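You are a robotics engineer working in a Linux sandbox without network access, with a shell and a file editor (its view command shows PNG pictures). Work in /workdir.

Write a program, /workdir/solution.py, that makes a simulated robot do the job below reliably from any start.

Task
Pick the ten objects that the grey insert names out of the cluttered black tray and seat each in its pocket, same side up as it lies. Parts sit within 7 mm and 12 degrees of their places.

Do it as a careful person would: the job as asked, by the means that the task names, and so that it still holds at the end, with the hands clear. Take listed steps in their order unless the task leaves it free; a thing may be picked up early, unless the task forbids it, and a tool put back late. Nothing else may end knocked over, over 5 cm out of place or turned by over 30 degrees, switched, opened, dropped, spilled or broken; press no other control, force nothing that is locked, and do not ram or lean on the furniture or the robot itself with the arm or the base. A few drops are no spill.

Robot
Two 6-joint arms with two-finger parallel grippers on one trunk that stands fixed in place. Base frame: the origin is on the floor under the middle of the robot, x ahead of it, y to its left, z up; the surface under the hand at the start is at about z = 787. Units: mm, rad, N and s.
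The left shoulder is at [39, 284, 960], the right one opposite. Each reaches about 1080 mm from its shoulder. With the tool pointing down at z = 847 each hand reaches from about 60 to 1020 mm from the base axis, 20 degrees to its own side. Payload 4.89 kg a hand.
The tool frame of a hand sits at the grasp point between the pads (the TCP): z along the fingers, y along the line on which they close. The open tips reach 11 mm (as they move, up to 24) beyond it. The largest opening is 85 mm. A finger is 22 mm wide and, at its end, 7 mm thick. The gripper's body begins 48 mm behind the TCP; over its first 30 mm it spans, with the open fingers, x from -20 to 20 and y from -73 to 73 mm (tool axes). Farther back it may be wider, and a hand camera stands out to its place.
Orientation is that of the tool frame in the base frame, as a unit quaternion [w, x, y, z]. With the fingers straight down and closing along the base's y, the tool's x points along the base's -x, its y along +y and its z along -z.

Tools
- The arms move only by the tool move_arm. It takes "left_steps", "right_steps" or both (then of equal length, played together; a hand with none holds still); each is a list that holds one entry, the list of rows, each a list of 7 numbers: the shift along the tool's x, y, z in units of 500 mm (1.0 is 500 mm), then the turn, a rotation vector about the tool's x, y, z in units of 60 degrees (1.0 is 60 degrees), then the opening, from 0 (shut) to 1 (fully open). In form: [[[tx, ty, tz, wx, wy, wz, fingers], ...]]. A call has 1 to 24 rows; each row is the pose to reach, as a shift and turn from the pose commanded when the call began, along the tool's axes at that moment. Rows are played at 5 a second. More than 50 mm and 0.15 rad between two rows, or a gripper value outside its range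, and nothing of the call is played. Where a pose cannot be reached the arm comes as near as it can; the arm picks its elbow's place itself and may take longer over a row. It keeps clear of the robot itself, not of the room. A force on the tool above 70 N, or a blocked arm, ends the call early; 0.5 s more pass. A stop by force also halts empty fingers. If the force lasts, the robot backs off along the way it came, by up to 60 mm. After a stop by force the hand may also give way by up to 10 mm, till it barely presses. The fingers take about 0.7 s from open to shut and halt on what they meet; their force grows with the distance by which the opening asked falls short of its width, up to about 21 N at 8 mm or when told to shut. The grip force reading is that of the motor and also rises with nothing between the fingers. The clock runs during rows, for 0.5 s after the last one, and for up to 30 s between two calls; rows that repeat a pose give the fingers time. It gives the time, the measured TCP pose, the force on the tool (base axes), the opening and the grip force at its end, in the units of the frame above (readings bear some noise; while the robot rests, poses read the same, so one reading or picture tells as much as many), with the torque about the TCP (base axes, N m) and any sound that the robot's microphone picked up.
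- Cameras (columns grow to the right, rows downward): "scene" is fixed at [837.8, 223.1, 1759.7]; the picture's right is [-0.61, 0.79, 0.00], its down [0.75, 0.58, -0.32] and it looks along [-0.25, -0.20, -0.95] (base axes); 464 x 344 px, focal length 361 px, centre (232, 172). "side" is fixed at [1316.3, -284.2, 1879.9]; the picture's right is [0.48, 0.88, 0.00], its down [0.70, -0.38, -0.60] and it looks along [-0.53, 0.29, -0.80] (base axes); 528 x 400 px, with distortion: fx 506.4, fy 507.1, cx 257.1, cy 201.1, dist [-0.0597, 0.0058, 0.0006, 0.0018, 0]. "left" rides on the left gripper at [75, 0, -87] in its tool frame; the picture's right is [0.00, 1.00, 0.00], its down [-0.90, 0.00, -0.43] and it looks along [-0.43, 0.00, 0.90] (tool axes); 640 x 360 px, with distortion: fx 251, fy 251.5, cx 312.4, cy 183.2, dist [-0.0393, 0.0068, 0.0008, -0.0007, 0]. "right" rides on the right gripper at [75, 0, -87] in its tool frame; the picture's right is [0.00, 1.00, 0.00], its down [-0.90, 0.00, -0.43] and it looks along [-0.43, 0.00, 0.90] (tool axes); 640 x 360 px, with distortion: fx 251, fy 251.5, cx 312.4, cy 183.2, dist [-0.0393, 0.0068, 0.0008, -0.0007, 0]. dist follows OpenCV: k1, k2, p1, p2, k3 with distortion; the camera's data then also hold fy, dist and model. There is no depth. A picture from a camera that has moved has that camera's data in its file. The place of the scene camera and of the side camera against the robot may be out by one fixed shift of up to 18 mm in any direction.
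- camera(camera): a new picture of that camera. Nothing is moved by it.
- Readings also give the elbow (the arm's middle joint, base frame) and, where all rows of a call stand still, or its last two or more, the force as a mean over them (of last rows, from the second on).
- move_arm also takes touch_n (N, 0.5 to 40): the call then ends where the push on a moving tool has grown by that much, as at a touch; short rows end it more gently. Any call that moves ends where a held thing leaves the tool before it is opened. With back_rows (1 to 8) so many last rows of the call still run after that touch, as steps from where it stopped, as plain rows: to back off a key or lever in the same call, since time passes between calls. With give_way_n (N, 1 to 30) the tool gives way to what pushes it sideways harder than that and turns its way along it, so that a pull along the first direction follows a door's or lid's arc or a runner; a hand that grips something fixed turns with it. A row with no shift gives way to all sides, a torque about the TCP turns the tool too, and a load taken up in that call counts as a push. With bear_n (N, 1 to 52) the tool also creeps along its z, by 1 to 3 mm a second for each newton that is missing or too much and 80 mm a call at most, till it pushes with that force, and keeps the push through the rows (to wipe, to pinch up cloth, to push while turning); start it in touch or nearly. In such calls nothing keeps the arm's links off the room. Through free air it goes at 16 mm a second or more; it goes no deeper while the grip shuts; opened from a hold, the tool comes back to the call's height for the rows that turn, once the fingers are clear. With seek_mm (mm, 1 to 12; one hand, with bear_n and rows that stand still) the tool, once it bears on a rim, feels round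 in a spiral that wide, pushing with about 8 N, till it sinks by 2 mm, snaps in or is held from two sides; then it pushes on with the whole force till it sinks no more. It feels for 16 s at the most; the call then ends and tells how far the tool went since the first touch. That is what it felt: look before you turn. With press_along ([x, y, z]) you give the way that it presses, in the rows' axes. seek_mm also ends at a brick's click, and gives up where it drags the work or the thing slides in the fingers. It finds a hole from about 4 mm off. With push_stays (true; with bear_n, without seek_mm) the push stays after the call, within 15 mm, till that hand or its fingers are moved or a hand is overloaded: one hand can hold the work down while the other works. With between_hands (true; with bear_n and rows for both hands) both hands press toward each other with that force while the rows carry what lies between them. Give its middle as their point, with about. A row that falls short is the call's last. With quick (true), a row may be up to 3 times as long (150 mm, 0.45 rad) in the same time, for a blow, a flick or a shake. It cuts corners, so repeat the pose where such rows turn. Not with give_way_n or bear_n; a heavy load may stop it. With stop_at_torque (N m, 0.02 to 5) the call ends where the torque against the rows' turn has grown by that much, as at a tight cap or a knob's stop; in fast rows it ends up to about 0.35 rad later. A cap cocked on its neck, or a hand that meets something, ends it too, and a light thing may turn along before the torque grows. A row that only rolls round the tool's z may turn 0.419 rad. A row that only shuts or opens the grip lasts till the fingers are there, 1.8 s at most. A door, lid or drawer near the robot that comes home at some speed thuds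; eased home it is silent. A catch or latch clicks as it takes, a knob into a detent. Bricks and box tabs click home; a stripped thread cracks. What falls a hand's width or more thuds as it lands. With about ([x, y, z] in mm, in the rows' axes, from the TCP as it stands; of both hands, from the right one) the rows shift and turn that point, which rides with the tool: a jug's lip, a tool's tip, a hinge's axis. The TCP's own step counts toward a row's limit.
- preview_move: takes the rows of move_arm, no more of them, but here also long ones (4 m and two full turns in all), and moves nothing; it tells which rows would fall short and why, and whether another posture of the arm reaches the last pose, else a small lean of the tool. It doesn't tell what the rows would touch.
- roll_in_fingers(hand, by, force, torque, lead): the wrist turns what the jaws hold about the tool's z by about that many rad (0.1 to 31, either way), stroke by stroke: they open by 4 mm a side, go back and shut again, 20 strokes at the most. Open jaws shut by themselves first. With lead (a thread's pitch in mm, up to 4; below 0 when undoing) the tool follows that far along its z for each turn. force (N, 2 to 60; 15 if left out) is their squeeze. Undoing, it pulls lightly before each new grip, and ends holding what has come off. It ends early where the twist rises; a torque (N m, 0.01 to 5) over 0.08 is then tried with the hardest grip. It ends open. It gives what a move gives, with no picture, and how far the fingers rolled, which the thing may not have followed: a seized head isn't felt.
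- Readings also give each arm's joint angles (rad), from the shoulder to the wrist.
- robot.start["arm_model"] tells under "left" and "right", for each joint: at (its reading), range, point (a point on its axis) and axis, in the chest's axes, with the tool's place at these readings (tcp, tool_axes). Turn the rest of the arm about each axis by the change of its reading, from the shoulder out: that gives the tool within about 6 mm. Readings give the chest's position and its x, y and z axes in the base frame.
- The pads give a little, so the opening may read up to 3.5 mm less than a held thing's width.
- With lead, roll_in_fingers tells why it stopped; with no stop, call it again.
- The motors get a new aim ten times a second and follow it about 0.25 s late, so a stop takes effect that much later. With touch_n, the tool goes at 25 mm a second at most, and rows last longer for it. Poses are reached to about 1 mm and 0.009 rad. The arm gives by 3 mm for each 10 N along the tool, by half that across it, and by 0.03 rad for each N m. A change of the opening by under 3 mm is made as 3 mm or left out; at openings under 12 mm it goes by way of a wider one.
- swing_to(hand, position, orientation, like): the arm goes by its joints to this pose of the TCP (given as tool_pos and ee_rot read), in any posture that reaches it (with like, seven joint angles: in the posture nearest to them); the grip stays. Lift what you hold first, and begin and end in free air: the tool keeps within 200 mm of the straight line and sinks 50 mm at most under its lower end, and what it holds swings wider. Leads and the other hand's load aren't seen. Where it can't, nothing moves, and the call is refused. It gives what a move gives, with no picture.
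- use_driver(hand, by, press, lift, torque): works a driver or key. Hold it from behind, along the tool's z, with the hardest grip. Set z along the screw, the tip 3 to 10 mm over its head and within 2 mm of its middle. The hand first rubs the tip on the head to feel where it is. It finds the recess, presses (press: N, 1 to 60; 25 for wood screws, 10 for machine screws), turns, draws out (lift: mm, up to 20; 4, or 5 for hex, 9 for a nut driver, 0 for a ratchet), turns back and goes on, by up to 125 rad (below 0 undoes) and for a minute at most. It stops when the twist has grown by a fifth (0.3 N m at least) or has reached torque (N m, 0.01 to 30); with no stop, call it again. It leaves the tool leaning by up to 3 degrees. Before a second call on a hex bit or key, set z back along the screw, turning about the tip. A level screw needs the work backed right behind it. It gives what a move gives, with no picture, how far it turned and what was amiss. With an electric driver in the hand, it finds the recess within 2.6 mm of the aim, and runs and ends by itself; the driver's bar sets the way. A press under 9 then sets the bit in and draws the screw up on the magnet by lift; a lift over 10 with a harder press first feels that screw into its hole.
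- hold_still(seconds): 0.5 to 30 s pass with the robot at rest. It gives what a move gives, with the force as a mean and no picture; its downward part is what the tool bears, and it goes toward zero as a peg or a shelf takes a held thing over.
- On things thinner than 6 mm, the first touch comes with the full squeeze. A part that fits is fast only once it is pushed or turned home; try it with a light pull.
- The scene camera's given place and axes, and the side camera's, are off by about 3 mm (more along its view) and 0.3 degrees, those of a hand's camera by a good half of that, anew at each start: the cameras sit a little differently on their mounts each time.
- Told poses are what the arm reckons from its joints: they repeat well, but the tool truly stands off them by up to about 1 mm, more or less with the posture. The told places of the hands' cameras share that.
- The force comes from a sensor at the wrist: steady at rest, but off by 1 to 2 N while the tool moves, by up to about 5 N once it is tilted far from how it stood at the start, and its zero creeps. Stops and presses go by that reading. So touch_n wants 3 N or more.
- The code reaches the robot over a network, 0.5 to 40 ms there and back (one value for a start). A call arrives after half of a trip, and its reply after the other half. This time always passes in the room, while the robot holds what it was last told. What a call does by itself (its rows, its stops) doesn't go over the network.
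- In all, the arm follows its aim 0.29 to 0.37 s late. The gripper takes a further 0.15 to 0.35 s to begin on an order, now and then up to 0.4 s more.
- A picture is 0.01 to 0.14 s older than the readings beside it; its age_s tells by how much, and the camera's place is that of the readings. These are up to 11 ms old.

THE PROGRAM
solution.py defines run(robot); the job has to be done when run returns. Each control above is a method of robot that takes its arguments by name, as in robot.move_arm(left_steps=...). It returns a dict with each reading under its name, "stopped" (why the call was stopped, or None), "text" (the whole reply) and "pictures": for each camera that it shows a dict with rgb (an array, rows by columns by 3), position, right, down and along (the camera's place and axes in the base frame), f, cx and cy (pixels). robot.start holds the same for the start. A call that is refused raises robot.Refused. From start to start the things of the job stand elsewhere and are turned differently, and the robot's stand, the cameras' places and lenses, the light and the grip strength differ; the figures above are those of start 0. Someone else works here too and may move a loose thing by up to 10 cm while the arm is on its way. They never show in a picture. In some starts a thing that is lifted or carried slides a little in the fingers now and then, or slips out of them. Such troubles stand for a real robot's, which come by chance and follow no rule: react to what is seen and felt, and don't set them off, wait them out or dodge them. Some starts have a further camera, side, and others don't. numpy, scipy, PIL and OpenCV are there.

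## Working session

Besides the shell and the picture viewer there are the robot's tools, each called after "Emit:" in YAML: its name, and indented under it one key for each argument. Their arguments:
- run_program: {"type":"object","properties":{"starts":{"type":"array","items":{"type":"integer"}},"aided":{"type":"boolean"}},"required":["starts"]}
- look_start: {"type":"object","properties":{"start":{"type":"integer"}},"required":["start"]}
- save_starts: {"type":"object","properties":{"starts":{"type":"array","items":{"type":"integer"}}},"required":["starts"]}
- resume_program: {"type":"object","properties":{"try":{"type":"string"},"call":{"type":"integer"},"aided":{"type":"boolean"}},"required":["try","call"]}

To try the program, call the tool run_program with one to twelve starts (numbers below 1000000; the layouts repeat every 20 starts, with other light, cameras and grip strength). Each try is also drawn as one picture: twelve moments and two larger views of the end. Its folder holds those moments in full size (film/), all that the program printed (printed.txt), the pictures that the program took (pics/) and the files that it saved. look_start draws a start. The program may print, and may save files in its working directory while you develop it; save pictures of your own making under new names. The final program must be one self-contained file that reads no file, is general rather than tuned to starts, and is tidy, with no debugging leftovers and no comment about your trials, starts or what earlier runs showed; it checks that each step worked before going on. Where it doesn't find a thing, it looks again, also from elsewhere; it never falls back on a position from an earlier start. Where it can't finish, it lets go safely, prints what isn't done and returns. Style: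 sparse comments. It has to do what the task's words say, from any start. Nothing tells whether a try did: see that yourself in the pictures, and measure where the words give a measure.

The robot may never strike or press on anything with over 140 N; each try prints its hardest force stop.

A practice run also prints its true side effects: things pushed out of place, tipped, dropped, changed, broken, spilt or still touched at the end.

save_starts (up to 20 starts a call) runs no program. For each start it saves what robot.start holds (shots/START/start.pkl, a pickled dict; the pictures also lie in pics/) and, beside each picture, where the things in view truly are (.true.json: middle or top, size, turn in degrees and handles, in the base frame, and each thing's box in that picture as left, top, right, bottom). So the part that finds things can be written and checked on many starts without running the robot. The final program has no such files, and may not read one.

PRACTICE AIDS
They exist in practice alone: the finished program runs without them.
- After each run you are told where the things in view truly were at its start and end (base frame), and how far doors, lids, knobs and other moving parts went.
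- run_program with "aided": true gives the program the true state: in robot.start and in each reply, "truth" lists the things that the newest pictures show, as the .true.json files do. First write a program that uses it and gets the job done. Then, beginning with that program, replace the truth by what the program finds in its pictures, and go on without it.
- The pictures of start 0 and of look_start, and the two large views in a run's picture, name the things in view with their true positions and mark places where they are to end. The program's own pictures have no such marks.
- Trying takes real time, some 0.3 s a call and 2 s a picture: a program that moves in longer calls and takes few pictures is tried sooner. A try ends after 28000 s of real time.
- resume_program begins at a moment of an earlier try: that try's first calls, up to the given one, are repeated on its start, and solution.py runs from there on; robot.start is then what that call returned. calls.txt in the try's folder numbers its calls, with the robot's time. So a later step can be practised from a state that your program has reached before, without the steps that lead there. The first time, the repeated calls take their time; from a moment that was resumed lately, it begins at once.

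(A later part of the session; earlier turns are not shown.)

```bash
cd /workdir && cat src/c_vision.py
```

```text
# ---------------------------------------------------------------- seeing

# Hue, its spread, and the least saturation.
HUES = {"purple": (264, 12, 0.3), "green": (135, 22, 0.3), "yellow": (54, 13, 0.22), "blue": (229, 9, 0.35),
        "orange": (10, 6, 0.5), "red": (2, 8, 0.4), "crimson": (356, 6, 0.45), "brown": (13, 9, 0.3),
        "plum": (305, 42, 0.1)}


class View:
    """One picture and the pose of its camera."""

    def __init__(self, picture, camera=None):
        self.rgb = picture["rgb"].astype(np.float32)
        self.size = self.rgb.shape[:2]
        self.camera = self.told_pose(picture) if camera is None else camera
        self.focal = np.array([picture["f"], picture.get("fy", picture["f"])])
        self.centre = np.array([picture["cx"], picture["cy"]])
        self.distortion = picture.get("dist", np.zeros(5))
        self.blocked = np.zeros(self.size, np.uint8)
        self.maps = {}

    @staticmethod
    def told_pose(picture):
        axes = np.array([picture["right"], picture["down"], picture["along"]]).T
        return pose(picture["position"], Rotation.from_matrix(axes).as_matrix())

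    @property
    def eye(self):
        return self.camera[:3, 3]

    def distort(self, x, y):
        k1, k2, p1, p2, k3 = self.distortion
        r2 = np.minimum(x * x + y * y, 4)
        gain = 1 + r2 * (k1 + r2 * (k2 + r2 * k3))
        return np.stack([x * gain + 2 * p1 * x * y + p2 * (r2 + 2 * x * x),
                         y * gain + 2 * p2 * x * y + p1 * (r2 + 2 * y * y)], -1)

    def project(self, points):
        local = (points - self.eye) @ self.camera[:3, :3]
        depth = np.maximum(local[..., 2], 0.1 * np.linalg.norm(local, axis=-1))
        return self.distort(local[..., 0] / depth, local[..., 1] / depth) * self.focal + self.centre

    def cast(self, pixel, z):
        """The point at that height which the pixel shows."""
        told = ray = (pixel - self.centre) / self.focal
        for _ in range(5):
            ray = ray + told - self.distort(*ray)
        ray = self.camera[:3, :3] @ (*ray, 1)
        return self.eye + ray * (z - self.eye[2]) / min(ray[2], -0.1)

    def block(self, solids, margin):
        mask = np.zeros(self.size, np.uint8)
        for points in solids:
            fill_hull(mask, self.project(points))
        self.blocked |= grow(mask, margin)

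    def silhouette(self, shape, frame, colour=None):
        return shape.draw(lambda points: self.project(apply(frame, points)), self.size, colour)

    def covered(self, things):
        key = tuple((shape, frame.tobytes()) for shape, frame in things)
        if key not in self.maps:
            mask = np.zeros(self.size, np.uint8)
            for shape, frame in things:
                mask |= self.silhouette(shape, frame)
            self.maps[key] = grow(mask, 1)
        return self.maps[key] | self.blocked

    @cached_property
    def smooth(self):
        return cv2.GaussianBlur(self.rgb, (0, 0), 0.7)

    @cached_property
    def tones(self):
        """The picture with its shadows opened up."""
        return 255 * (self.smooth / 255 + 0.02) ** 0.55

    @cached_property
    def hsv(self):
        rgb = self.smooth
        high, low = rgb.max(2), rgb.min(2)
        greys = rgb[(high > 50) & (high < 240) & (high - low < 0.25 * high)]
        cast = np.median(greys / greys.mean(1, keepdims=True), 0) if len(greys) > 2000 else np.ones(3)
        cast = 1 + (cast - 1) * ramp(high, 255, 240)[..., None]
        return cv2.split(cv2.cvtColor((rgb / cast).astype(np.float32), cv2.COLOR_RGB2HSV))

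    def colour(self, name):
        """How much each pixel is of that colour, from 0 to 1."""
        if name not in self.maps:
            hue, saturation, value = self.hsv
            if name in HUES:
                middle, spread, least = HUES[name]
                least = np.maximum(least * (1 - 0.55 * ramp(value, 170, 235)), 0.1)
                share = (ramp(np.abs((hue - middle + 180) % 360 - 180), 1.7 * spread, spread)
                         * ramp(saturation, 0.6 * least, least)
                         * ramp(saturation * value * (1.6 if name == "plum" else 1), 5, 11))
                if name == "brown":
                    share *= 1 - ramp(saturation, 0.72, 0.82) * ramp(value, 90, 130)
            elif name == "black":
                share = ramp(value, 130, 70)
            elif name == "pale":
                level = np.minimum(self.smooth.mean(2), 255).astype(np.uint8)
                around = np.maximum(cv2.medianBlur(level, 81), ndimage.grey_opening(level, 41)).astype(float)
                share = self.colour("grey") * ramp((level - around) / (262 - around), 0.12, 0.4)
            else:
                dim, bright = {"grey": (50, 100), "white": (25, 70), "clear": (256, 257)}[name]
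                share = ramp(saturation, 0.3, 0.18) * ramp(value, dim, bright)
            self.maps[name] = share.astype(np.float32)
        return self.maps[name]


def grow(mask, pixels):
    return cv2.dilate(mask, cv2.getStructuringElement(cv2.MORPH_ELLIPSE, (2 * pixels + 1,) * 2))


Matches = namedtuple("Matches", "point normal target weight length")


def match_edges(view, contour, frame, reach, covered, ground):
    """For each edge point in sight, the likeliest picture edge within reach pixels across it."""
    edges, out, rim = contour
    pixels = view.project(apply(frame, edges.point))
    free = sample(covered, pixels, cv2.INTER_NEAREST, outside=1) == 0 if len(pixels) else np.zeros(0, bool)
    free &= apply(frame, edges.point)[:, 2] > ground
    if not free.any():
        return None
    edges, out, rim, pixels = subset(edges, free), out[free], rim[free], pixels[free]
    tangent = view.project(apply(frame, edges.point + edges.along)) - pixels
    normal = unit(tangent[:, ::-1] * (1, -1))
    normal *= np.sign(((view.project(apply(frame, edges.point + out)) - pixels) * normal).sum(1))[:, None]
    steps = np.arange(-reach - 2, reach + 2.1, 0.5)
    lines = pixels[:, None] + steps[None, :, None] * normal[:, None]
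    profile = sample(view.tones, lines)
    own = np.zeros(lines.shape[:2], np.float32)
    for colour in set(edges.colour):
        own[edges.colour == colour] = sample(view.colour(colour), lines[edges.colour == colour])

    change = profile[:, 4:-2] - profile[:, 2:-4]
    strength = np.linalg.norm(change, axis=2)
    before, here, after = strength[:, :-2], strength[:, 1:-1], strength[:, 2:]
    hued = np.isin(edges.colour, list(HUES))
    beyond = np.where(rim[:, None], 1 - 0.75 * own[:, 8:], own[:, 8:])
    score = own[:, :-8] * np.where(hued[:, None], beyond, 1) * ramp(here, 2, 6) * here / (here + 10)
    score *= (here >= before) & (here > after)
    score *= (edges.colour != "black")[:, None] | (change[:, 1:-1].sum(2) > 0)
    hidden = sample(covered, lines, cv2.INTER_NEAREST, outside=1)
    score *= (hidden[:, :-8] == 0) & (hidden[:, 8:] == 0)
    best = (score * np.exp(-(steps[4:-4] / reach) ** 2)).argmax(1)
    before, here, after, score = (column[np.arange(len(best)), best] for column in (before, here, after, score))
    offset = steps[4:-4][best] + np.clip(0.25 * (after - before) / (2 * here - before - after + 1e-6), -0.3, 0.3)
    unlit = np.maximum(edges.face_a @ frame[2, :3], edges.face_b @ frame[2, :3]) < 0.4
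    length = np.linalg.norm(tangent, axis=1) * edges.length * np.select([~hued & unlit, hued & ~rim], [0.3, 0.5], 1)
    return Matches(edges.point, normal, pixels + offset[:, None] * normal, ramp(score, 0.05, 0.5), length)


def agreement(view, matches, frame):
    """How well each model edge is borne out by a picture edge that runs along it."""
    error = ((matches.target - view.project(apply(frame, matches.point))) * matches.normal).sum(1)
    across, along = (
        np.linalg.norm(sample(view.tones, matches.target + way) - sample(view.tones, matches.target - way), axis=1)
        for way in (matches.normal, matches.normal[:, ::-1] * (1, -1)))
    return ramp(matches.weight, 0, 0.5) * ramp(np.abs(error), 2.5, 1.5) * ramp(along / (across + 1), 0.6, 0.3)


# How far a pose may stray from its guess: mm along and degrees about the axes of a pivot.
STANDING, LOOSE = (30, 30, 0.05, 0.03, 0.03, 30), (30, 30, 8, 10, 10, 30)
Fit = namedtuple("Fit", "frame support")


def align(model, views, guess, pivot, slack, reach=8, others=(), ground=0.0):
    """Move a model from the guess until its edges above the ground lie on the pictures' edges."""
    covers = [view.covered(others) for view in views]
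    stiffness = 1 / np.r_[slack[:3], np.radians(slack[3:])] ** 2
    state, frame = np.zeros(6), guess
    for width in [w for w in (24, 14, 8, 4, 2) if w <= reach]:
        contours = [model.contour(view, frame) for view in views]
        for _ in range(2):
            found = [(view, match_edges(view, contour, frame, width, cover, ground))
                     for view, contour, cover in zip(views, contours, covers)]
            found = [(view, matches) for view, matches in found if matches]
            for scale in (0.7 * width, 0.4 * width, 0.25 * width + 0.2):
                hessian, pull = np.diag(stiffness), -stiffness * state
                for view, matches in found:
                    points = apply(frame, matches.point)
                    pixels = view.project(points)
                    error = ((matches.target - pixels) * matches.normal).sum(1)
                    slope = np.stack([((view.project(points + axis) - pixels) * matches.normal).sum(1)
                                      for axis in pivot[:3, :3].T], 1)
                    rows = np.c_[slope, np.cross(apply(inverse(pivot), points) - state[:3], slope)]
                    weight = matches.weight * matches.length / 4 / (1 + (error / scale) ** 2) ** 2
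                    hessian = hessian + rows.T @ (rows * weight[:, None])
                    pull = pull + rows.T @ (weight * error)
                state = state + np.linalg.solve(hessian, pull)
                frame = pivot @ pose(state[:3], spin(state[3:])) @ inverse(pivot) @ guess
    agreeing = sum(agreement(view, matches, frame) @ matches.length for view, matches in found)
    return Fit(frame, agreeing / max(sum(matches.length.sum() for _, matches in found), 1))


def fit_shape(shape, views, guess, slack=STANDING, reach=8, others=(), pivot=None, ground=0.0):
    """Align a shape; its support also counts how much of it is in sight and has the right colours."""
    pivot = pose(apply(guess, shape.middle)) if pivot is None else pivot
    fit = align(shape, views, guess, pivot, slack, reach, others, ground)
    colours = shape.paints
    coloured, area, in_sight = np.zeros(len(colours)), np.ones(len(colours)), 0.0
    for view in views:
        covered = view.covered(others)
        masks = [view.silhouette(shape, fit.frame, colour) for colour in colours]
        for index, colour in enumerate(colours):
            inside = (masks[index] > 0) & (sum(masks) == 1) & (covered == 0)
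            coloured[index] += view.colour(colour)[inside].sum()
            area[index] += inside.sum()
        hidden = sample(covered, view.project(apply(fit.frame, shape.skin)), cv2.INTER_NEAREST, outside=1)
        in_sight = max(in_sight, 1 - hidden.mean())
    # The shaded sides of a white thing may be as dark as the tray.
    share = (coloured / area / [0.77 if colour == "white" else 1 for colour in colours]).min()
    return fit._replace(support=fit.support * ramp(share, 0.3, 0.75) * ramp(in_sight, 0.15, 0.35))


def lettering(word, size):
    ink = cv2.putText(np.zeros((80, 400), np.uint8), word, (10, 60), cv2.FONT_HERSHEY_DUPLEX, 2, 255, 6)
    x, y, width, height = cv2.boundingRect(ink)
    return np.pad(cv2.resize(ink[y:y + height, x:x + width], size, interpolation=cv2.INTER_AREA), 4)


# Dark marks, drawn at 4 pixels a mm, and their planes on the parts: the tape's button and the stamp's die.
Mark = namedtuple("Mark", "plane drawing")
BUTTON = Mark(pose(24 * Z), cv2.circle(np.zeros((80, 80), np.uint8), (40, 40), 31, 255, 3))
DIE = Mark(pose((-23, 0, 18), turn(Y, 90)), lettering("PICKED", (103, 21)))


def likeness(view, frame, mark):
    """How well the picture shows a mark of a part, give or take 3 mm."""
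    cells = plane_grid(*((np.arange(count + 24) - count / 2 - 12) / 4 for count in mark.drawing.shape), 0)
    seen = np.log(20 + sample(view.rgb[..., 0], view.project(apply(frame @ mark.plane, cells))))
    seen, drawn = (ndimage.gaussian_filter(image, 1.5) - ndimage.gaussian_filter(image, 4)
                   for image in (seen, -np.float32(mark.drawing)))
    return cv2.matchTemplate(seen, drawn, cv2.TM_CCOEFF_NORMED).max()


UNTOLD = 0.42
REDS = {"orange", "red", "crimson", "brown"}


def evidence(view, shape, things, marks):
    """How much each pixel speaks for each colour of the shape.

    Things may hide the shape; they and flat marks may share its colour."""
    layers = []
    for colour in shape.paints:
        share = view.colour(colour)
        if colour == "white":
            share = view.colour("pale") if len(shape.paints) == 1 else share * (0.47 + 0.25 * view.colour("pale"))
        alike = REDS if colour in REDS else REDS | {"purple"} if colour == "plum" else {colour}
        rivals = [thing for thing in things + marks * (colour != "white") if alike & set(thing[0].colours)]
        share = np.where(view.covered(rivals), np.minimum(share, UNTOLD + 0.1), share)
        layers.append(np.maximum(share, UNTOLD * view.covered(things)))
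    return np.array(layers, np.float32)


def blobs(views, evidences, shape, space, free):
    """Where in a grid of points the views agree on a lump of the shape's colour and size, likeliest first."""
    rows = space.reshape(len(space), -1, 3)
    votes = np.mean([sample(layers[-1], view.project(rows), outside=UNTOLD)
                     for view, layers in zip(views, evidences)], 0)
    hull = np.maximum(votes.reshape(free.shape) ** 3 - UNTOLD ** 3, 0) * free
    size = shape.radius / (space[1, 0, 0, 0] - space[0, 0, 0, 0])
    lumps = ndimage.gaussian_filter(hull, 0.3 * size, mode="constant")
    lumps -= 0.8 * ndimage.uniform_filter(lumps, (round(3 * size), round(3 * size), 1))
    peaks = (lumps == ndimage.maximum_filter(lumps, round(1.5 * size))) & (lumps > 0.01)
    return space[peaks][np.argsort(-lumps[peaks])]


def propose(views, evidences, shape, point, attitudes):
    """Poses near a point, best first, by how well their coarse silhouettes fill the evidence."""
    half, play = 10, 7
    side = 2 * half + 1
    shifts = np.array([shift for shift in product(range(-play, play + 1), repeat=3) if np.linalg.norm(shift) < play])
    cells = np.arange(-half - play, half + play + 1)
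    coat, paint = shape.coat
    coat = (coat - shape.middle).T.astype(np.float32)
    heights = attitudes[:, 2] @ coat
    # Of a white thing only the lit top stands out.
    shaded = heights < heights.max(1, keepdims=True) - (12 if shape.colours == ["white"] else np.inf)
    scores = 0
    for view, layers in zip(views, evidences):
        axes = swing(Z, view.eye - point)
        blur = 0.35 * shape.grain * view.focal[0] / np.linalg.norm(view.eye - point)
        pixels = view.project(point + shape.grain * plane_grid(cells, cells, 0) @ axes.T)
        row, column = np.rint(shifts @ axes[:, :2] + play).astype(int).T
        spots = np.rint((axes.T @ attitudes / shape.grain).astype(np.float32) @ coat + half).astype(np.int16)
        far_first = np.argsort(spots[:, 2], 1, kind="stable")
        spots = np.take_along_axis((spots[:, 0] * side + spots[:, 1]) * ~shaded, far_first, 1)
        stencils = np.full((len(attitudes), side * side), -1, np.int8)
        np.put_along_axis(stencils, spots, paint[far_first], 1)
        stencils[:, 0] = -1
        for index, layer in enumerate(layers):
            patch = sample(cv2.GaussianBlur(layer, (0, 0), blur), pixels, outside=UNTOLD) - 0.48
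            windows = np.lib.stride_tricks.sliding_window_view(patch, (side, side))
            scores = scores + (windows.reshape(*windows.shape[:2], -1) @ np.float32(stencils.T == index))[row, column]
    for index in np.argsort(-scores.max(0))[:600]:
        attitude = attitudes[index]
        yield pose(point + shape.grain * shifts[scores[:, index].argmax()] - attitude @ shape.middle, attitude)


MAP_CELL = 6.0
MAP_X, MAP_Y = np.arange(50, 1450, MAP_CELL), np.arange(-950, 950, MAP_CELL)


def mosaic(views, layers, z):
    """The mean of the views' layers on a level plane; 0 where none sees it."""
    total = count = 0
    for view in views:
        pixels = view.project(plane_grid(MAP_X, MAP_Y, z))
        free = (sample(view.blocked, pixels, cv2.INTER_NEAREST, outside=1) == 0)[..., None]
        total = total + np.stack([sample(layer, pixels) for layer in layers(view)], -1) * free
        count = count + free
    return (total / np.maximum(count, 1)).astype(np.float32)


def search_plane(chart, patches, z, headings):
    """The pose at which a flat pattern of (outline, layer weights) best matches a mosaic."""
    half, results = 62, []
    for heading in headings:
        pattern = np.zeros((2 * half + 1, 2 * half + 1, chart.shape[2]), np.float32)
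        for outline, weights in patches:
            cells = outline @ turn(Z, heading)[:2, :2].T / MAP_CELL + half
            cv2.fillPoly(pattern, [np.round(cells[:, ::-1] * 16).astype(np.int32)], weights, shift=4)
        _, score, _, (column, row) = cv2.minMaxLoc(cv2.matchTemplate(chart, pattern, cv2.TM_CCORR))
        results.append((score, pose((MAP_X[row + half], MAP_Y[column + half], z), turn(Z, heading))))
    return max(results, key=lambda result: result[0])[1]


def find_insert(views):
    def layers(view):
        reds = np.max([view.colour(colour) for colour in ("orange", "crimson", "brown")], 0)
        return view.colour("grey") - 0.5, view.colour("yellow"), reds, view.colour("blue")

    weights = {"yellow": (0, 4, 0, 0), "blue": (0, 0, 0, 4), "white": (1, 0, 0, 0), "green": (0,) * 4,
               "purple": (0,) * 4}
    patches = [(rectangle(430, 330), (-2, 0, 0, 0)), (INSERT_EDGE, (1, -1, -1, -1))]
    patches += [(pocket.outline + pocket.centre, weights.get(pocket.colour, (0, 0, 4, 0)))
                for pocket in POCKETS.values()]
    guess = search_plane(mosaic(views, layers, INSERT_Z), patches, INSERT_Z, range(0, 360, 5))
    return align(INSERT, views, guess, guess, STANDING)


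def find_tray(views):
    def layers(view):
        return [np.log(np.clip(view.hsv[2], 12, 70) / 35)]

    patches = [(rounded(535, 460, 54), (1,)), (TRAY_EDGE, (-1,)), (rectangle(430, 355), (0.1,))]
    guess = search_plane(mosaic(views, layers, RIM_Z), patches, RIM_Z, range(-90, 90, 3))
    fits = [align(TRAY, views, guess @ pose(rotation=turn(Z, heading)), guess, STANDING) for heading in (0, 180)]
    return max(fits, key=lambda fit: fit.support)
```

```bash
cd /workdir && cat src/e_plan.py
```

```text
# ---------------------------------------------------------------- the scene, and how to move a part in it

LEANS = np.array([pose(rotation=turn(Y, lean))
                  for lean in (0, 8, -8, 16, -16, 24, -24, 32, -32, 42, -42, 50, -50, 56, -56)])


@lru_cache(maxsize=None)
def pocket_chart():
    chart = np.zeros((300, 400), np.uint8)
    for pocket in POCKETS.values():
        cv2.fillPoly(chart, [np.round(pocket.outline + pocket.centre + INSERT_EDGE[2]).astype(np.int32)], 1)
    return grow(chart, 3)


class Scene:
    def __init__(self):
        self.insert = self.tray = None
        self.parts = {}
        self.cleared = np.zeros((len(MAP_X), len(MAP_Y)), np.uint8)

    def others(self, name):
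        return [(SHAPES[other], frame) for other, frame in self.parts.items() if other != name]

    def place(self, name):
        return self.insert @ pose((*POCKETS[name].centre, POCKET_Z - INSERT_Z))

    def is_seated(self, name):
        distance, degrees = misfit(name, self.parts[name], self.place(name)) if name in self.parts else (np.inf, 0)
        return distance < {PACK: 3.2, "stamp": 4.5}.get(name, 5.5) and degrees < 8

    def on_insert(self, frame):
        return self.beyond_insert(frame[:3, 3]) < 0

    def in_tray(self, point):
        return self.beyond_tray_floor(point) < 35

    def beyond_insert(self, points):
        return (np.abs(apply(inverse(self.insert), points)[..., :2]) - INSERT_EDGE[2]).max(-1)

    def beyond_tray_floor(self, points):
        x, y, _ = np.moveaxis(apply(inverse(self.tray), points), -1, 0)
        return np.maximum(np.abs(x) - TRAY_FLOOR[0], np.abs(y) - TRAY_FLOOR[1] * (1 + TRAY_TAPER * x))

    def ground(self, points):
        """The height of the furniture under each point, with the pockets taken as filled."""
        insert, tray = self.beyond_insert(points), self.beyond_tray_floor(points)
        in_tray = np.clip(FLOOR_Z + tray / TRAY_SLOPE, FLOOR_Z, RIM_Z)
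        x, y, _ = np.moveaxis(apply(inverse(self.insert), points), -1, 0)
        on_board = (x > BOARD_FRONT) & (y > BOARD_SIDES[0]) & (y < BOARD_SIDES[1])
        return np.select([tray < 44, insert < 0, on_board], [in_tray, INSERT_Z, BOARD_Z], TABLE_Z)

    def above_ground(self, points):
        gaps = points[:, 2] - self.ground(points)
        tray = self.beyond_tray_floor(points)
        return np.where((tray > 0) & (tray < 30), 0.45 * gaps, gaps).min()

    def from_parts(self, points, without):
        gaps = [gap_to(shape, frame, points) for shape, frame in self.others(without)]
        return min(gaps, default=Shape.MARGIN)

    def floor(self, points):
        """Like the ground, but with the pockets open and a little wider than they are."""
        x, y = np.clip(apply(inverse(self.insert), points)[..., :2] + INSERT_EDGE[2], 0, (399, 299)).astype(int).T
        return self.ground(points) - (INSERT_Z - POCKET_Z) * pocket_chart()[y, x].T

    def plausibility(self, name, frame):
        """From 0 for a pose in which a part would be sunk in something or afloat, to 1."""
        skin = apply(frame, SHAPES[name].skin)
        tray = self.beyond_tray_floor(skin)
        certainty = np.select([tray < 0, tray < 28, tray < 50], [1, 0.2, 0], 1)
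        between = self.from_parts(skin, name)
        sunk = min(np.percentile((skin[:, 2] - self.floor(skin)) * certainty, 2), 0.6 * between)
        afloat = ramp(min(self.above_ground(skin), between), 7, 14)
        return ramp(sunk, -12, -4) * (1 - afloat * (0.1 if self.in_tray(frame[:3, 3]) else 0.4))

    def is_cluttered(self, points):
        """Unknown things may stand in the tray and on the insert's other side."""
        away = (points - self.insert[:3, 3]) @ unit((self.insert - self.tray)[:3, 3] * (1, 1, 0))
        return (self.beyond_tray_floor(points) < 0) | ((self.beyond_insert(points) > 25) & (away > 90))

    def is_unknown(self, points):
        return self.is_cluttered(points) & (grow(self.cleared, 6)[map_cells(points)] == 0)

    def above_clutter(self, points):
        return (points[self.is_cluttered(points), 2] - CLUTTER_Z).min(initial=50)

    def relief(self, name):
        """Charts of the height that a carried part has to stay above, and of how bad a fall would be there."""
        cells, size = plane_grid(MAP_X, MAP_Y, 0), SHAPES[name].radius / MAP_CELL
        ground = self.ground(cells)
        hazard = 0.3 + 0.5 * (ground > INSERT_Z) + 2.5 * self.is_unknown(cells)
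        height = np.where(self.is_cluttered(cells) | (self.beyond_tray_floor(cells) < 25), CLUTTER_Z, ground)
        for shape, frame in self.others(name):
            skin = apply(frame, shape.skin)
            np.maximum.at(height, map_cells(skin), skin[:, 2])
            hazard[map_cells(skin)] = 1.2
        hazard += 0.006 * (ndimage.maximum_filter(height, round(2 * size + 5)) - ground)
        return ndimage.maximum_filter(height, 5), ndimage.gaussian_filter(hazard, 2 + 0.3 * size)

    def lift(self, name, frame):
        """The rise that takes a part clear of what lies round it."""
        point = middle(name, frame)
        around = CLUTTER_Z + 12 if self.in_tray(point) else self.ground(point) + 30
        return max(around - lowest(name, frame), 30) * Z

    def stand(self, shape, point, attitude):
        frame = pose(point - attitude @ shape.middle, attitude)
        skin = apply(frame, np.vstack([shape.corners, shape.skin]))
        floor = FLOOR_Z if self.in_tray(point) else self.floor(skin)
        return shifted(frame, (floor - skin[:, 2]).max() * Z)


def map_cells(points):
    return tuple(np.clip(np.rint((points[..., k] - axis[0]) / MAP_CELL), 0, len(axis) - 1).astype(int)
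                 for k, axis in enumerate((MAP_X, MAP_Y)))


def safest_way(hazard, start, end):
    """The corners of the way of three legs that gathers the least hazard."""
    low, high = np.sort([start[:2], end[:2]], 0)
    lattice = plane_grid(np.arange(high[0], low[0] - 150, -30), np.linspace(low[1], high[1], 10), 0)
    corners = np.vstack([start[:2], end[:2], lattice.reshape(-1, 3)[:, :2]])
    legs = corners[None] - corners[:, None]
    passed = corners[:, None] + np.linspace(0.025, 0.975, 20)[:, None, None, None] * legs
    costs = hazard[map_cells(passed)].mean(0) * np.linalg.norm(legs, axis=2)
    first, second = np.unravel_index((costs[0][:, None] + costs + costs[1]).argmin(), costs.shape)
    return corners[[0, first, second, 1]]


def gap_to(shape, frame, points):
    points = apply(inverse(frame), points)
    near = points[np.linalg.norm(points - shape.middle, axis=1) < shape.radius + Shape.MARGIN]
    return shape.distance(near).min(initial=Shape.MARGIN)


@lru_cache(maxsize=None)
def symmetries(name):
    return [turn(Z, heading) for heading in range(0, 360, SYMMETRY.get(name, 360))]


def equivalents(name, frame):
    return [frame @ pose(rotation=same) for same in symmetries(name)]


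def lowest(name, frame):
    return apply(frame, SHAPES[name].corners)[:, 2].min()


def middle(name, frame):
    return apply(frame, SHAPES[name].middle)


def turned_over(name, frame):
    return frame @ pose(SHAPES[name].middle, turn(X, 180)) @ pose(-SHAPES[name].middle)


def misfit(name, frame, goal):
    """How far a part is from a pose, in mm and in degrees."""
    if name in ROUND:
        degrees = angle(frame[:3, 2], goal[:3, 2])
    else:
        turned = goal[:3, :3].T @ frame[:3, :3]
        degrees = np.degrees(min(np.linalg.norm(rotvec(same @ turned)) for same in symmetries(name)))
    return np.linalg.norm(middle(name, frame) - middle(name, goal)), degrees


def tilt_from(name, frame, attitude):
    """By how many degrees a part has to tip to have the same side up as in that attitude."""
    return min(angle(frame[2, :3], same @ attitude[2]) for same in symmetries(name))


def is_upright(frame):
    return angle(frame[:3, 2], Z) < 20


@lru_cache(maxsize=None)
def ways_to_lie(name):
    """An attitude for each side that the part can rest on."""
    ways = [np.eye(3)]
    for up in SHAPES[name].rests:
        if min(tilt_from(name, swing(up, Z), way) for way in ways) > 24:
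            ways.append(swing(up, Z))
    return ways


def turning_cost(frame, goal):
    return 0.6 * np.linalg.norm(rotvec(goal @ inverse(frame)))


def tightness(gap, roomy=7.0, limit=-0.5):
    return np.inf if gap < limit else 2.5 * ramp(gap, roomy, limit) ** 2


@lru_cache(maxsize=None)
def all_grips(name):
    """The usual grips, and poorer ones on any two faces that the pads can lie on."""
    inner, grips = SHAPES[name].inner, list(GRIPS[name])
    for axis in () if name in (*SYMMETRY, PACK) else (X, Y, Z):
        along, across = inner @ axis, inner * (1 - axis)
        for spot in thinned(across, 14):
            spot = across[np.linalg.norm(across - spot, axis=1) < 12].mean(0)
            tip, pad = (along[np.linalg.norm(across - spot, axis=1) < radius] for radius in (4, 11))
            if len(tip) and np.ptp(pad) < min(np.ptp(tip) + 3, 75):
                centre = spot + axis * (pad.min() + pad.max()) / 2
                grips.append(Grip(centre, axis, np.ptp(pad) + 2, 6, 6 + np.linalg.norm(centre - inner.mean(0)) / 15))
    return grips


def holds(name, frame, grips):
    """Each way to take the part as it lies: the grip, and the tool's pose in the part's frame."""
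    found, up = {}, frame[2, :3]
    for grip, same, side in product(grips, symmetries(name), (1, -1)):
        closing = side * same @ grip.axis
        if abs(closing @ up) > 0.75:
            continue
        down = unit(closing * (closing @ up) - up)
        upright = pose(same @ grip.centre, np.array([np.cross(closing, down), closing, down]).T)
        for hold in upright @ LEANS @ pose((grip.depth - tip_length(grip.width)) * Z):
            found[(hold.round(3) + 0.0).tobytes()] = grip, hold
    return list(found.values())


Plan = namedtuple("Plan", "cost arm grip hold opening sidestep goal")


class Planner:
    """Chooses the arm, the hold and the way out for one part."""

    def __init__(self, scene, name, arms=(), failed=()):
        self.scene, self.name, self.shape, self.arms, self.failed = scene, name, SHAPES[name], arms, failed

    def doubt(self, grip, hold):
        """The grip's own cost, and more for each time that a hold like this has failed."""
        differences = [np.abs(bad - hold) for bad in self.failed]
        return grip.cost + sum(2.5 for apart in differences if apart[:3, :3].max() < 0.3 and apart.max() < 5)

    def crowding(self, tool, opening):
        """The cost of coming straight down to this pose past the other parts and the clutter."""
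        scene, fingers, wrist = self.scene, apply(tool, finger_points(opening)), apply(tool, WRIST_POINTS)
        swept = np.vstack([fingers, fingers + 12 * Z, fingers + 28 * Z, wrist])
        gap = scene.from_parts(swept, self.name)
        if self.name != PACK and PACK in scene.parts:
            gap = min(gap, gap_to(UNDER_CARD, scene.parts[PACK], fingers))
        return (tightness(gap) + tightness(scene.above_ground(wrist), 20, 4)
                + tightness(scene.above_clutter(wrist), 0, -22))

    def sidestep(self, frame):
        """The least level shift that frees the part from under others, or None."""
        skin = apply(frame, self.shape.skin)
        lying = self.scene.from_parts(skin, self.name)
        for distance in (0, 10, 18, 26):
            options = []
            for shift in np.insert(polygon(distance, 16 if distance else 1), 2, 0, axis=1):
                rising = np.vstack([skin + shift + height * Z for height in (5, 12, 20, 32, 48)])
                sliding = np.vstack([skin + shift / 2, skin + shift]) + 2 * Z
                if distance == 0 or (self.scene.from_parts(sliding, self.name) > min(lying, 2) - 1
                                     and self.scene.above_ground(sliding) > -1):
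                    options.append((self.scene.from_parts(rising, self.name), shift))
            gap, shift = max(options, key=lambda option: option[0], default=(-np.inf, None))
            if gap > (3 if distance else min(lying - 1.5, 1.5)):
                return shift
        return None

    def entry(self, frame, grip, hold):
        """The cost of reaching round the part, and the best opening for it."""
        tool, options = frame @ hold, []
        for margin, cost in ((15, 0), (11, 0.25), (8, 0.6)):
            opening = round(grip.width + margin)
            fingers = apply(tool, finger_points(opening))
            cost += 1.6 * tightness(self.scene.above_ground(fingers), 5, -3)
            cost += tightness(gap_to(self.shape, frame, np.vstack([fingers, apply(tool, WRIST_POINTS)])), 2, -2)
            options.append((cost + self.crowding(tool, opening) if cost < np.inf else cost, opening))
            if options[-1][0] < 0.25:
                break
        return min(options)

    def release(self, goal, hold, width):
        """How far above the goal the fingers have to let go, and the cost of that."""
        tool, opening = goal @ hold, round(min(width + 10, WIDEST))
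        short = max(1.5 - self.scene.above_ground(apply(tool, finger_points(round(width)))), 0)
        return short, 0.4 * tightness(11 - short, 8, 0) + self.crowding(shifted(tool, short * Z), opening)

    def carry(self, arm, held, end):
        """Tool poses that bring the held part over a tool pose, low and over even ground as far as may be."""
        height, hazard = self.scene.relief(self.name)
        start, clearance = arm.tool, 10 + 0.25 * self.shape.radius
        corners = safest_way(hazard, middle(self.name, start @ held), middle(self.name, end @ held))
        run = np.r_[0, np.linalg.norm(np.diff(corners, axis=0), axis=1).cumsum()]
        body = np.vstack([apply(held, self.shape.skin), finger_points(round(arm.width)), WRIST_POINTS])
        tools = [start] + arm.between(start, end, np.inf, int(run[-1] / 40) + 1)
        for index, gone in enumerate(np.linspace(0, run[-1], len(tools))):
            over = [np.interp(gone, run, column) for column in corners.T] + [INSERT_Z]
            tool = shifted(tools[index], over - middle(self.name, tools[index] @ held))
            points = apply(tool, body)
            tools[index] = shifted(tool, ((height[map_cells(points)] - points[:, 2]).max() + clearance) * Z)
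        tools[-1] = arm.raised(tools[-1], end[2, 3] + 34 + clearance)
        levels = ndimage.grey_closing(ndimage.maximum_filter1d([tool[2, 3] for tool in tools], 3), 3)
        return [arm.raised(tool, level) for tool, level in zip(tools, levels)]

    def plan(self, frame, grips, goals, limit):
        """The cheapest way to one of the (cost, pose) goals, if any costs less than the limit."""
        sidestep, options = self.sidestep(frame), holds(self.name, frame, grips)
        if sidestep is None or not options or not goals:
            return None
        in_part = np.array([hold for _, hold in options])

        def effort(arm, at):
            tools = at @ in_part
            tilt = np.degrees(np.arccos(np.clip(-tools[:, 2, 2], -1, 1)))
            return (np.maximum(arm.strain(tools), arm.strain(pose(100 * Z) @ tools))
                    + np.where(tilt < 58, 0.01 * tilt + (tilt / 42) ** 2, np.inf))

        own = np.array([self.doubt(grip, hold) for grip, hold in options])
        costs = np.array([own + effort(arm, frame)
                          + [cost + turning_cost(frame, goal) + effort(arm, goal) for cost, goal in goals]
                          for arm in self.arms])
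        best, entries, releases = None, {}, 0
        for index in zip(*np.unravel_index(np.argsort(costs, axis=None), costs.shape)):
            if costs[index] >= limit or releases > 300:
                break
            arm, goal, (grip, hold) = self.arms[index[0]], goals[index[1]][1], options[index[2]]
            if index[2] not in entries:
                entries[index[2]] = self.entry(frame, grip, hold)
            cost, opening = entries[index[2]]
            cost += costs[index]
            if cost < limit:
                releases += 1
                cost += self.release(goal, hold, grip.width)[1]
            if cost < limit:
                best, limit = Plan(cost, arm, grip, hold, opening, sidestep, goal), cost - 0.15
        return best

    def places(self):
        """The goals in the pocket. Where it is no trouble, a round part keeps its heading."""
        return [(1.5 * (self.name in ROUND and turned > 0), place)
                for turned, place in enumerate(equivalents(self.name, self.scene.place(self.name)))]

    def stops(self, spot, attitude):
        period = SYMMETRY.get(self.name, 360) if abs(attitude[2, 2]) > 0.95 else 360
        return [self.scene.stand(self.shape, spot, turn(Z, heading) @ attitude) for heading in range(0, period, 30)]

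    def stages(self, stops, grips, goals):
        """The stops from which the part can go on to a goal, as goals themselves."""
        onward = [(self.plan(stop, grips, goals, 20), stop) for stop in stops]
        return [(plan.cost + 1, same) for plan, stop in onward if plan for same in equivalents(self.name, stop)]

    def direct(self, frame):
        return self.plan(frame, all_grips(self.name), self.places(), 14)

    def by_way_of(self, spot, frame, limit):
        """The first step of the cheapest way that sets the part down on the table, to take it again there."""
        if self.name != PACK and self.sidestep(frame) is None:
            return None
        goals, best = self.places(), None
        for attitude in sorted(ways_to_lie(self.name), key=lambda way: round(angle(way[2], Z) / 30)):
            stages = self.stages(self.stops(spot, attitude), GRIPS[self.name], goals)
            best = self.plan(frame, all_grips(self.name), stages, best.cost if best else limit) or best
            goals += stages
            if is_upright(frame) or self.name == PACK or (best and best.cost < 9):
                break
        return best


class TurnOverPlanner(Planner):
    """A pack that lies on its card is taken by the blister and leant on its hanger edge, from where it tips over."""

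    def direct(self, frame):
        return None

    def by_way_of(self, spot, frame, limit):
        goals = [(0, stop) for stop in self.stops(spot, turn(Y, -70))]
        goals += self.stages(self.stops(spot, turn(X, 180)), BLISTER_GRIPS, goals)
        return self.plan(frame, BLISTER_GRIPS, goals, limit)


class PackPlanner(Planner):
    """The pack's card is too wide for the jaws. They come at a slant round one of its edges, and as they shut and
    rise the card swings into line with them. It is set down far end first, and then nudged to the middle."""
    BACK, DIP = pose(-45 * Z), 36

    @staticmethod
    def at_edge(grip, slant):
        across = np.cross(Z, grip.axis)
        return pose(grip.centre, turn(across, slant) @ np.array([across, Z, grip.axis]).T)

    @classmethod
    def round_edge(cls, grip, roll, slant=45):
        opening = grip.depth + 14
        return cls.at_edge(grip, slant) @ pose((0, opening / 2 - 3, grip.depth - tip_length(opening)), turn(Z, roll))

    @classmethod
    def swung(cls, grip, roll):
        return cls.at_edge(grip, 0) @ pose((grip.depth - tip_length(0)) * Z, turn(Z, roll))

    @staticmethod
    def landing(grip, dip=0):
        """The pack's pose from its goal, with the far edge of the blister short of the pocket's wall."""
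        foot = BLISTER * (1, 1, 0) + grip.axis * BLISTER_SIZE / 2
        to_wall = ((POCKETS[PACK].outline - foot[:2]) @ grip.axis[:2]).max()
        return pose(foot + (to_wall - 14.3) * grip.axis - Y, turn(np.cross(Z, grip.axis), dip)) @ pose(-foot)

    def entry(self, frame, grip, hold):
        """The cost of reaching round the edge, and how far the pack is then drawn out of the clutter."""
        tool, opening = frame @ hold, grip.depth + 14

        def hindrance(at):
            fingers = apply(at, finger_points(opening))
            return (tightness(self.scene.above_ground(fingers), 5, -1) + self.crowding(at, opening)
                    + 1.5 * self.scene.is_unknown(fingers).mean())

        cost, draw = max(hindrance(tool), hindrance(tool @ self.BACK)), -35 * frame[:3, :3] @ grip.axis
        if cost == np.inf or not self.scene.in_tray(frame[:3, 3]):
            return cost, 0 * draw
        drawn = max(cost, hindrance(shifted(tool, draw + 10 * Z)))
        off_the_wall = self.scene.above_ground(apply(shifted(frame, draw + 10 * Z), self.shape.skin)) > 1
        return (drawn, draw) if off_the_wall and drawn < cost + 3 else (cost + 3, 0 * draw)

    def plan(self, frame, grips, goals, limit):
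        best = None
        for grip, roll, slant in product(grips, (0, 180), (45, 30, 15, 0)):
            hold, opening = self.round_edge(grip, roll, slant), grip.depth + 14
            tool = frame @ hold
            own = self.doubt(grip, hold) + tightness(60 - angle(tool[:3, 2], -Z), 12, 0) + 0.01 * slant
            entry, draw = self.entry(frame, grip, hold) if own < limit else (np.inf, None)
            if own + entry >= limit:
                continue
            flat = self.landing(grip) @ self.round_edge(grip, roll)
            dipped = self.landing(grip, self.DIP) @ self.swung(grip, roll)
            for arm, (cost, goal) in product(self.arms, goals):
                tools = np.array([tool, goal @ flat, goal @ dipped])
                cost += own + entry + np.maximum(arm.strain(tools), arm.strain(pose(110 * Z) @ tools)).mean()
                cost += turning_cost(frame, goal) + (self.crowding(tools[1], opening) if cost < limit else 0)
                if cost < limit:
                    best, limit = Plan(cost, arm, grip, hold, opening, draw, goal), cost
        return best

    def nudge(self, frame):
        """The arm and the two tool poses of a push with shut fingers on the card's edge, if it is near its place."""
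        place = self.scene.place(PACK)
        lying = inverse(place) @ frame
        off = (apply(lying, BLISTER * (1, 1, 0)) - BLISTER)[:2]
        if np.abs(off).max() > 24 or abs(rotvec(lying)[2]) > np.radians(7) or angle(lying[:3, 2], Z) > 25:
            return None
        axis = np.where(off > 4, 20 + off, np.abs(off)).argmax()
        way, along = -np.sign(off[axis]) * np.eye(3)[axis], np.eye(3)[1 - axis]
        best, limit = None, 12
        for arm, heading, aside in product(self.arms, range(0, 360, 90), (0, -10, 10)):
            rotation = turn(Z, heading) @ DOWN
            narrow = abs(rotation[:, 0] @ way)
            edge = CARD - way * CARD_SIZE / 2 + along * (BLISTER - CARD + aside)
            stand_off = tip_length(0) * Z - (6 + 5 * narrow) * way - 6 * Z
            end = place @ pose(edge + along * (*off, 0) + stand_off, rotation)
            start = shifted(end, place[:3, :3] @ way * (min((apply(lying, edge) - edge) @ way, 0) - 9))
            cost = (arm.strain(np.array([start, shifted(start, 80 * Z)])).max() + self.crowding(start, 0)
                    + 0.3 * narrow + 0.05 * abs(aside))
            if cost < limit:
                best, limit = (arm, start, end), cost
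        return best


def planner_for(name, frame):
    if name != PACK:
        return Planner
    return PackPlanner if frame[2, 2] > -0.5 else TurnOverPlanner
```

```bash
cd /workdir && sed -n 1,280p src/f_job.py
```

```text
# ---------------------------------------------------------------- finding things

# Far pockets first; in the tray, each part frees the ones after it.
ORDER = ("spool", "cross", "statuette", "hex", "step block", "stamp", "figure", "tape", PACK, "connector")
PLAINEST_FIRST = ("figure", PACK, "hex", "spool", "step block", "statuette", "connector", "tape", "cross", "stamp")
GLIMPSED, SEEN, SURE = 0.42, 0.53, 0.7
SETTLED = (5, 5, 1, 1.5, 1.5, 5)


@lru_cache(maxsize=None)
def attitudes_of(name):
    """Likely attitudes in groups: one for each way to lie, upright first, and last the leaning ones."""
    period = SYMMETRY.get(name, 360)
    leans = np.array([turn(Y, tilt) @ turn(Z, roll) for tilt in range(15, 150, 15)
                      for roll in np.arange(0, period, 15 / np.sin(np.radians(tilt)))])
    step = 15 if name in ROUND else 7.5
    groups = [np.array([turn(Z, heading) @ way for heading in np.arange(0, period if is_upright(way) else 360, step)])
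              for way in ways_to_lie(name) if way[2, 2] > -0.95 or name == PACK]
    return groups + [np.vstack([turn(Z, heading) @ leans for heading in range(0, 360, 15)])]


def by_its_print(views, frame):
    """The card's outline fits either way round and either side up; the marks on it tell which is right."""
    card = plane_grid(np.arange(-50, 51, 2), np.arange(-42, 43, 2), 0).reshape(-1, 3)

    def patch(x, y, length, width):
        return (2 * np.abs(card[:, :2] - (x, y)) < (length, width)).all(1)

    def match(view, at):
        hole, barcode, hooks = patch(-43, -21, 10, 18), patch(-10, 23, 16, 28), patch(4, 3, 48, 44)
        marks = card[hole | (barcode if apply(inverse(at), view.eye)[2] > 0 else hooks)]
        blue = np.where(view.blocked, np.float32(0.5), view.colour("blue"))
        return (0.5 - sample(blue, view.project(apply(at, marks)), outside=0.5)).sum()

    twins = [frame @ pose(CARD, turn(axis, 180)) for axis in (0 * Z, Z, X, Y)]
    return max(twins, key=lambda at: sum(match(view, at) for view in views)) @ pose(-CARD)


class Observer:
    """Keeps the scene up to date with the cameras."""

    def __init__(self, link, arms):
        self.link, self.arms, self.scene = link, arms, Scene()
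        self.last_seen, self.maybe_over = {}, set()
        self.first_survey = None

    def use(self, arm):
        for other in self.arms:
            if other is not arm:
                other.park()
        return arm

    def look(self, target, distance, slant=0.0, arms=None):
        options = [(*arm.viewpoint(np.array(target), distance, slant), arm) for arm in arms or self.arms]
        cost, tool, arm = min(options, key=lambda option: option[0] + option[2].parked)
        if cost == np.inf:
            raise Stuck("no hand can look there")
        self.use(arm).travel(tool, WIDEST)
        return arm.picture()

    def sweep(self):
        """Pictures from high over the whole table."""
        for x, y in ((800, -300), (480, -300), (480, 0), (800, 0), (800, 300), (480, 300)):
            yield self.look((x, y, FLOOR_Z), 420)

    def find_furniture(self):
        views = []
        for camera, picture in self.link.readings["pictures"].items():
            views.append(View(picture))
            if camera in ("left", "right"):
                tool = views[-1].camera @ inverse(CAMERA_MOUNT)
                views[-1].block([apply(tool, solid) for solid in finger_solids(WIDEST)], 10)
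        for again in (False, True):
            views = list(self.sweep()) if again else views
            insert, tray = find_insert(views), find_tray(views)
            if insert.support > 0.25:
                view = self.look(insert.frame[:3, 3], 380)
                insert = align(INSERT, [view], insert.frame, insert.frame, STANDING, 24)
            if insert.support > 0.6:
                self.scene.insert, self.scene.tray = insert.frame, tray.frame
                return
        raise Stuck("the insert was not found")

    def front(self):
        """The x up to which the table is free of the tray and the insert."""
        return min(apply(frame, np.insert(edge, 2, 0, axis=1))[:, 0].min()
                   for frame, edge in ((self.scene.insert, INSERT_EDGE), (self.scene.tray, TRAY_EDGE))) - 30

    def calibrate(self, arm):
        for back, aside in ((130, 150), (170, 300), (90, 50)):
            position = (max(self.front() - back, 290), aside * arm.sign, 940)
            self.use(arm).travel(pose(position, turn(Y, 25) @ DOWN), WIDEST)
            if arm.calibrate():
                return

    def survey(self):
        """Find the tray and the parts in it."""
        scene, views = self.scene, []
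        for arm in reversed(self.arms):
            if self.first_survey is None:
                self.calibrate(arm)
            for along in (-110, 40):
                target = np.r_[scene.tray[:2, 3], INSERT_Z] + (along, 90 * arm.sign, 0)
                views.append(self.look(target, 330, arms=[arm]))
        before, tray = scene.parts, find_tray(views)
        scene.parts = {name: frame for name, frame in before.items() if not scene.in_tray(frame[:3, 3])}
        change = tray.frame @ inverse(scene.tray) if tray.support > GLIMPSED else pose()
        scene.tray = change @ scene.tray
        for name in PLAINEST_FIRST:
            if name not in scene.parts:
                guesses = [change @ before[name]] if name in before else []
                fit = self.search(name, views, scene.tray[:3, 3], 260, guesses, True)
                if fit.support > GLIMPSED:
                    scene.parts[name] = fit.frame
                    scene.cleared[map_cells(apply(fit.frame, SHAPES[name].skin))] = 1
        self.first_survey = self.first_survey or (views, scene.tray, scene.others(None))

    def fit(self, name, views, guess, slack, reach=8):
        scene = self.scene
        if name in ROUND and is_upright(guess):
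            slack = (*slack[:5], 0.01)
        in_the_way = [(shape, frame) for shape, frame in scene.others(name)
                      if apply(frame, shape.corners)[:, 2].max() > middle(name, guess)[2]]
        ground = INSERT_Z - 1 if scene.beyond_insert(middle(name, guess)) < -15 else 0
        fit = fit_shape(SHAPES[name], views, guess, slack, reach, in_the_way, ground=ground)
        if name == "tape" and misfit(name, fit.frame, scene.place(name))[0] < 8:
            # Its empty pocket is a red disc too.
            fit = fit._replace(support=fit.support ** 1.7)
        return fit

    def settle(self, name, views, guess):
        """Fit a part freely, but take it to lie flat where that fits about as well."""
        scene, fit = self.scene, self.fit(name, views, guess, LOOSE, 14 if SHAPES[name].radius > 50 else 8)
        if fit.support < 0.3:
            return fit
        frame = by_its_print(views, fit.frame) if name == PACK else fit.frame
        if name in TWO_FACED and frame[2, 2] < -0.35 and guess[2, 2] > -0.9:
            frame = turned_over(name, frame)
        fit = self.fit(name, views, frame, LOOSE, 4)
        ups = [same @ way[2] for way in ways_to_lie(name) for same in symmetries(name)]
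        up = max((fit.frame[:3, :3] @ up for up in ups), key=lambda up: up[2])
        flat = scene.stand(SHAPES[name], middle(name, fit.frame), swing(up, Z) @ fit.frame[:3, :3])
        if max(misfit(name, flat, fit.frame)) < 16:
            lying = self.fit(name, views, flat, STANDING)
            fit = lying if lying.support > fit.support - 0.08 else fit
        return fit._replace(support=fit.support * scene.plausibility(name, fit.frame))

    def apart_from_clutter(self, name, fit):
        """Discount a fit to something else that has lain in the tray all along."""
        if self.first_survey is None or fit.support < GLIMPSED or not self.scene.in_tray(fit.frame[:3, 3]):
            return fit
        views, tray, parts = self.first_survey
        then = tray @ inverse(self.scene.tray) @ fit.frame
        decoy = fit_shape(SHAPES[name], views, then, (1, 1, 0.5, 0.5, 0.5, 0.5), 4, parts)
        return fit._replace(support=fit.support - max(decoy.support - 0.15, 0))

    def search(self, name, views, point, reach, guesses=(), as_laid_out=False):
        """The best fit of a part within reach of a point; as laid out, it stands upright in the tray."""
        scene, shape, groups = self.scene, SHAPES[name], attitudes_of(name)

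        def candidates():
            yield guesses
            marks = [(floor, scene.insert) for floor in POCKET_FLOORS]
            evidences = [evidence(view, shape, scene.others(name), marks) for view in views]
            steps = np.arange(-reach, reach, 6)
            space = np.stack([plane_grid(point[0] + steps, point[1] + steps, z)
                              for z in np.arange(TABLE_Z, CLUTTER_Z + (0 if as_laid_out else 30), 6)], 2)
            cells = space.reshape(-1, 3)
            free = (cells[:, 2] > scene.floor(cells)) & (scene.in_tray(cells) | (not as_laid_out))
            for rank, blob in enumerate(blobs(views, evidences, shape, space, free.reshape(space.shape[:3]))[:14]):
                for group in groups[:1] if as_laid_out or rank > 5 else groups:
                    leaning = group is groups[-1]
                    distinct, count = [], (5 if leaning else 2) * (3 if rank < 2 else 1)
                    for frame in propose(views, evidences, shape, blob, group):
                        if len(distinct) < count and all(max(misfit(name, frame, known)) > 25 for known in distinct):
                            distinct.append(frame)
                    yield [frame if leaning else scene.stand(shape, middle(name, frame), frame[:3, :3])
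                           for frame in distinct]

        best = Fit(None, 0.0)
        for frames in candidates():
            for frame in frames:
                fit = self.fit(name, views, frame, STANDING) if as_laid_out else self.settle(name, views, frame)
                if fit.support > best.support + 0.02:
                    best = max(best, self.apart_from_clutter(name, fit), key=lambda one: one.support)
            if best.support > (SURE if as_laid_out else SURE + 0.08):
                break
        if name == PACK and best.support > 0:
            best = best._replace(frame=by_its_print(views, best.frame))
        return best

    def examine(self, name, point, guesses=()):
        """Look for a part near a point from two sides. Notes its pose if it is there."""
        self.maybe_over.add(name)
        views = [self.look(point, 300, slant) for slant in (-20, 20)]
        fit = self.search(name, views, point, 220, guesses)
        if fit.support > 0.3 and (fit.support < SURE or np.linalg.norm(middle(name, fit.frame) - point) > 70):
            point = middle(name, fit.frame)
            views += [self.look(point, 230, slant) for slant in (24, -24)]
            fit = self.search(name, views, point, 150, [fit.frame])
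        if fit.support > SEEN:
            self.scene.parts[name] = fit.frame
        return fit.support > SEEN

    def locate(self, name):
        if name in self.last_seen and self.examine(name, self.last_seen[name]):
            return
        self.survey()
        if name not in self.scene.parts:
            fit = self.search(name, list(self.sweep()), (700, 0), 600)
            if fit.support < 0.3 or not self.examine(name, middle(name, fit.frame), [fit.frame]):
                raise Stuck("it was not found")

    def lose_sight_of(self, name, point):
        self.scene.parts.pop(name, None)
        self.last_seen[name] = np.r_[point[:2], INSERT_Z]

    def check(self, name, views, expected, slack=SETTLED):
        """See where a part lies. Returns whether that is where it was expected."""
        fit = self.fit(name, views, expected, slack)
        self.scene.parts[name] = fit.frame
        if fit.support > SEEN and max(misfit(name, fit.frame, expected)) < (12 if name == PACK else 5):
            return True
        self.lose_sight_of(name, middle(name, expected))
        self.examine(name, self.last_seen[name], [expected, fit.frame])
        return False

    def look_into_stamp(self, frame):
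        tool = frame @ pose((-31, 0, 62), turn(Y, -27) @ DOWN)
        arm = self.use(min(self.arms, key=lambda one: one.strain(tool) + one.parked))
        arm.travel(arm.raised(tool, arm.TRAVEL_Z), WIDEST)
        arm.feel(tool)
        return arm.picture()

    def check_side(self, name):
        """The tape and the stamp look much the same either side up. After a fall, their marks have to tell."""
        frame = self.scene.parts[name]
        upright = max(frame, turned_over(name, frame), key=lambda twin: twin[2, 2])
        if name == "tape" and is_upright(upright):
            views = [self.look(middle(name, frame), 200, slant) for slant in (-15, 15)]
            is_over = max(likeness(view, upright, BUTTON) for view in views) < 0.33
        elif name == "stamp" and self.scene.is_seated(name):
            view = self.look_into_stamp(frame)
            is_over = likeness(view, turned_over(name, upright), DIE) > likeness(view, upright, DIE) + 0.05
        else:
            return
        self.scene.parts[name] = turned_over(name, upright) if is_over else upright
        if not is_over:
            self.maybe_over.remove(name)

    def in_hand(self, name, arm, view, held):
        """The held part's pose in the tool frame, as the hand's camera shows it."""
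        shape, tool = SHAPES[name], arm.tool_in(view)
        pads = tool @ pose((0, 0, tip_length(arm.width) - 8))
        best = fit_shape(shape, [view], tool @ held, (0.5, 0.3, 0.5, 0.5, 1, 0.5), 4, pivot=pads)
        best = best if best.support > 0.3 else Fit(tool @ held, 0.25)
        for slid, pitch in ((0, 0), (7, 0), (3, 15), (3, -15), (3, 30), (3, -30)):
            if best.support > SURE:
                break
            guess = pads @ pose(slid * Z, turn(Y, pitch)) @ inverse(pads) @ tool @ held
            fit = fit_shape(shape, [view], guess, (3, 0.4, 3, 1.2, 3, 1.2), 14, pivot=pads)
            best = fit if fit.support > best.support + 0.1 else best
        return inverse(tool) @ best.frame

    def fit_insert(self, views, in_the_way):
        scene = self.scene
        return align(INSERT, views, scene.insert, scene.insert, STANDING, 8, [*scene.others(None), *in_the_way])

    def refit_insert(self, views, in_the_way=()):
        """Bring the insert's pose up to date. Returns how it has moved."""
        scene, fit = self.scene, self.fit_insert(views, in_the_way)
        if fit.support < SEEN:
            rough = find_insert([*views, View(self.link.picture("scene"))]).frame
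            fit = max(fit, align(INSERT, views, rough, rough, STANDING, 24, in_the_way), key=lambda one: one.support)
            if fit.support < GLIMPSED:
                raise Setback("the insert is out of sight")
        change = fit.frame @ inverse(scene.insert)
        scene.parts = {name: change @ frame if scene.on_insert(frame) else frame for name, frame in scene.parts.items()}
```

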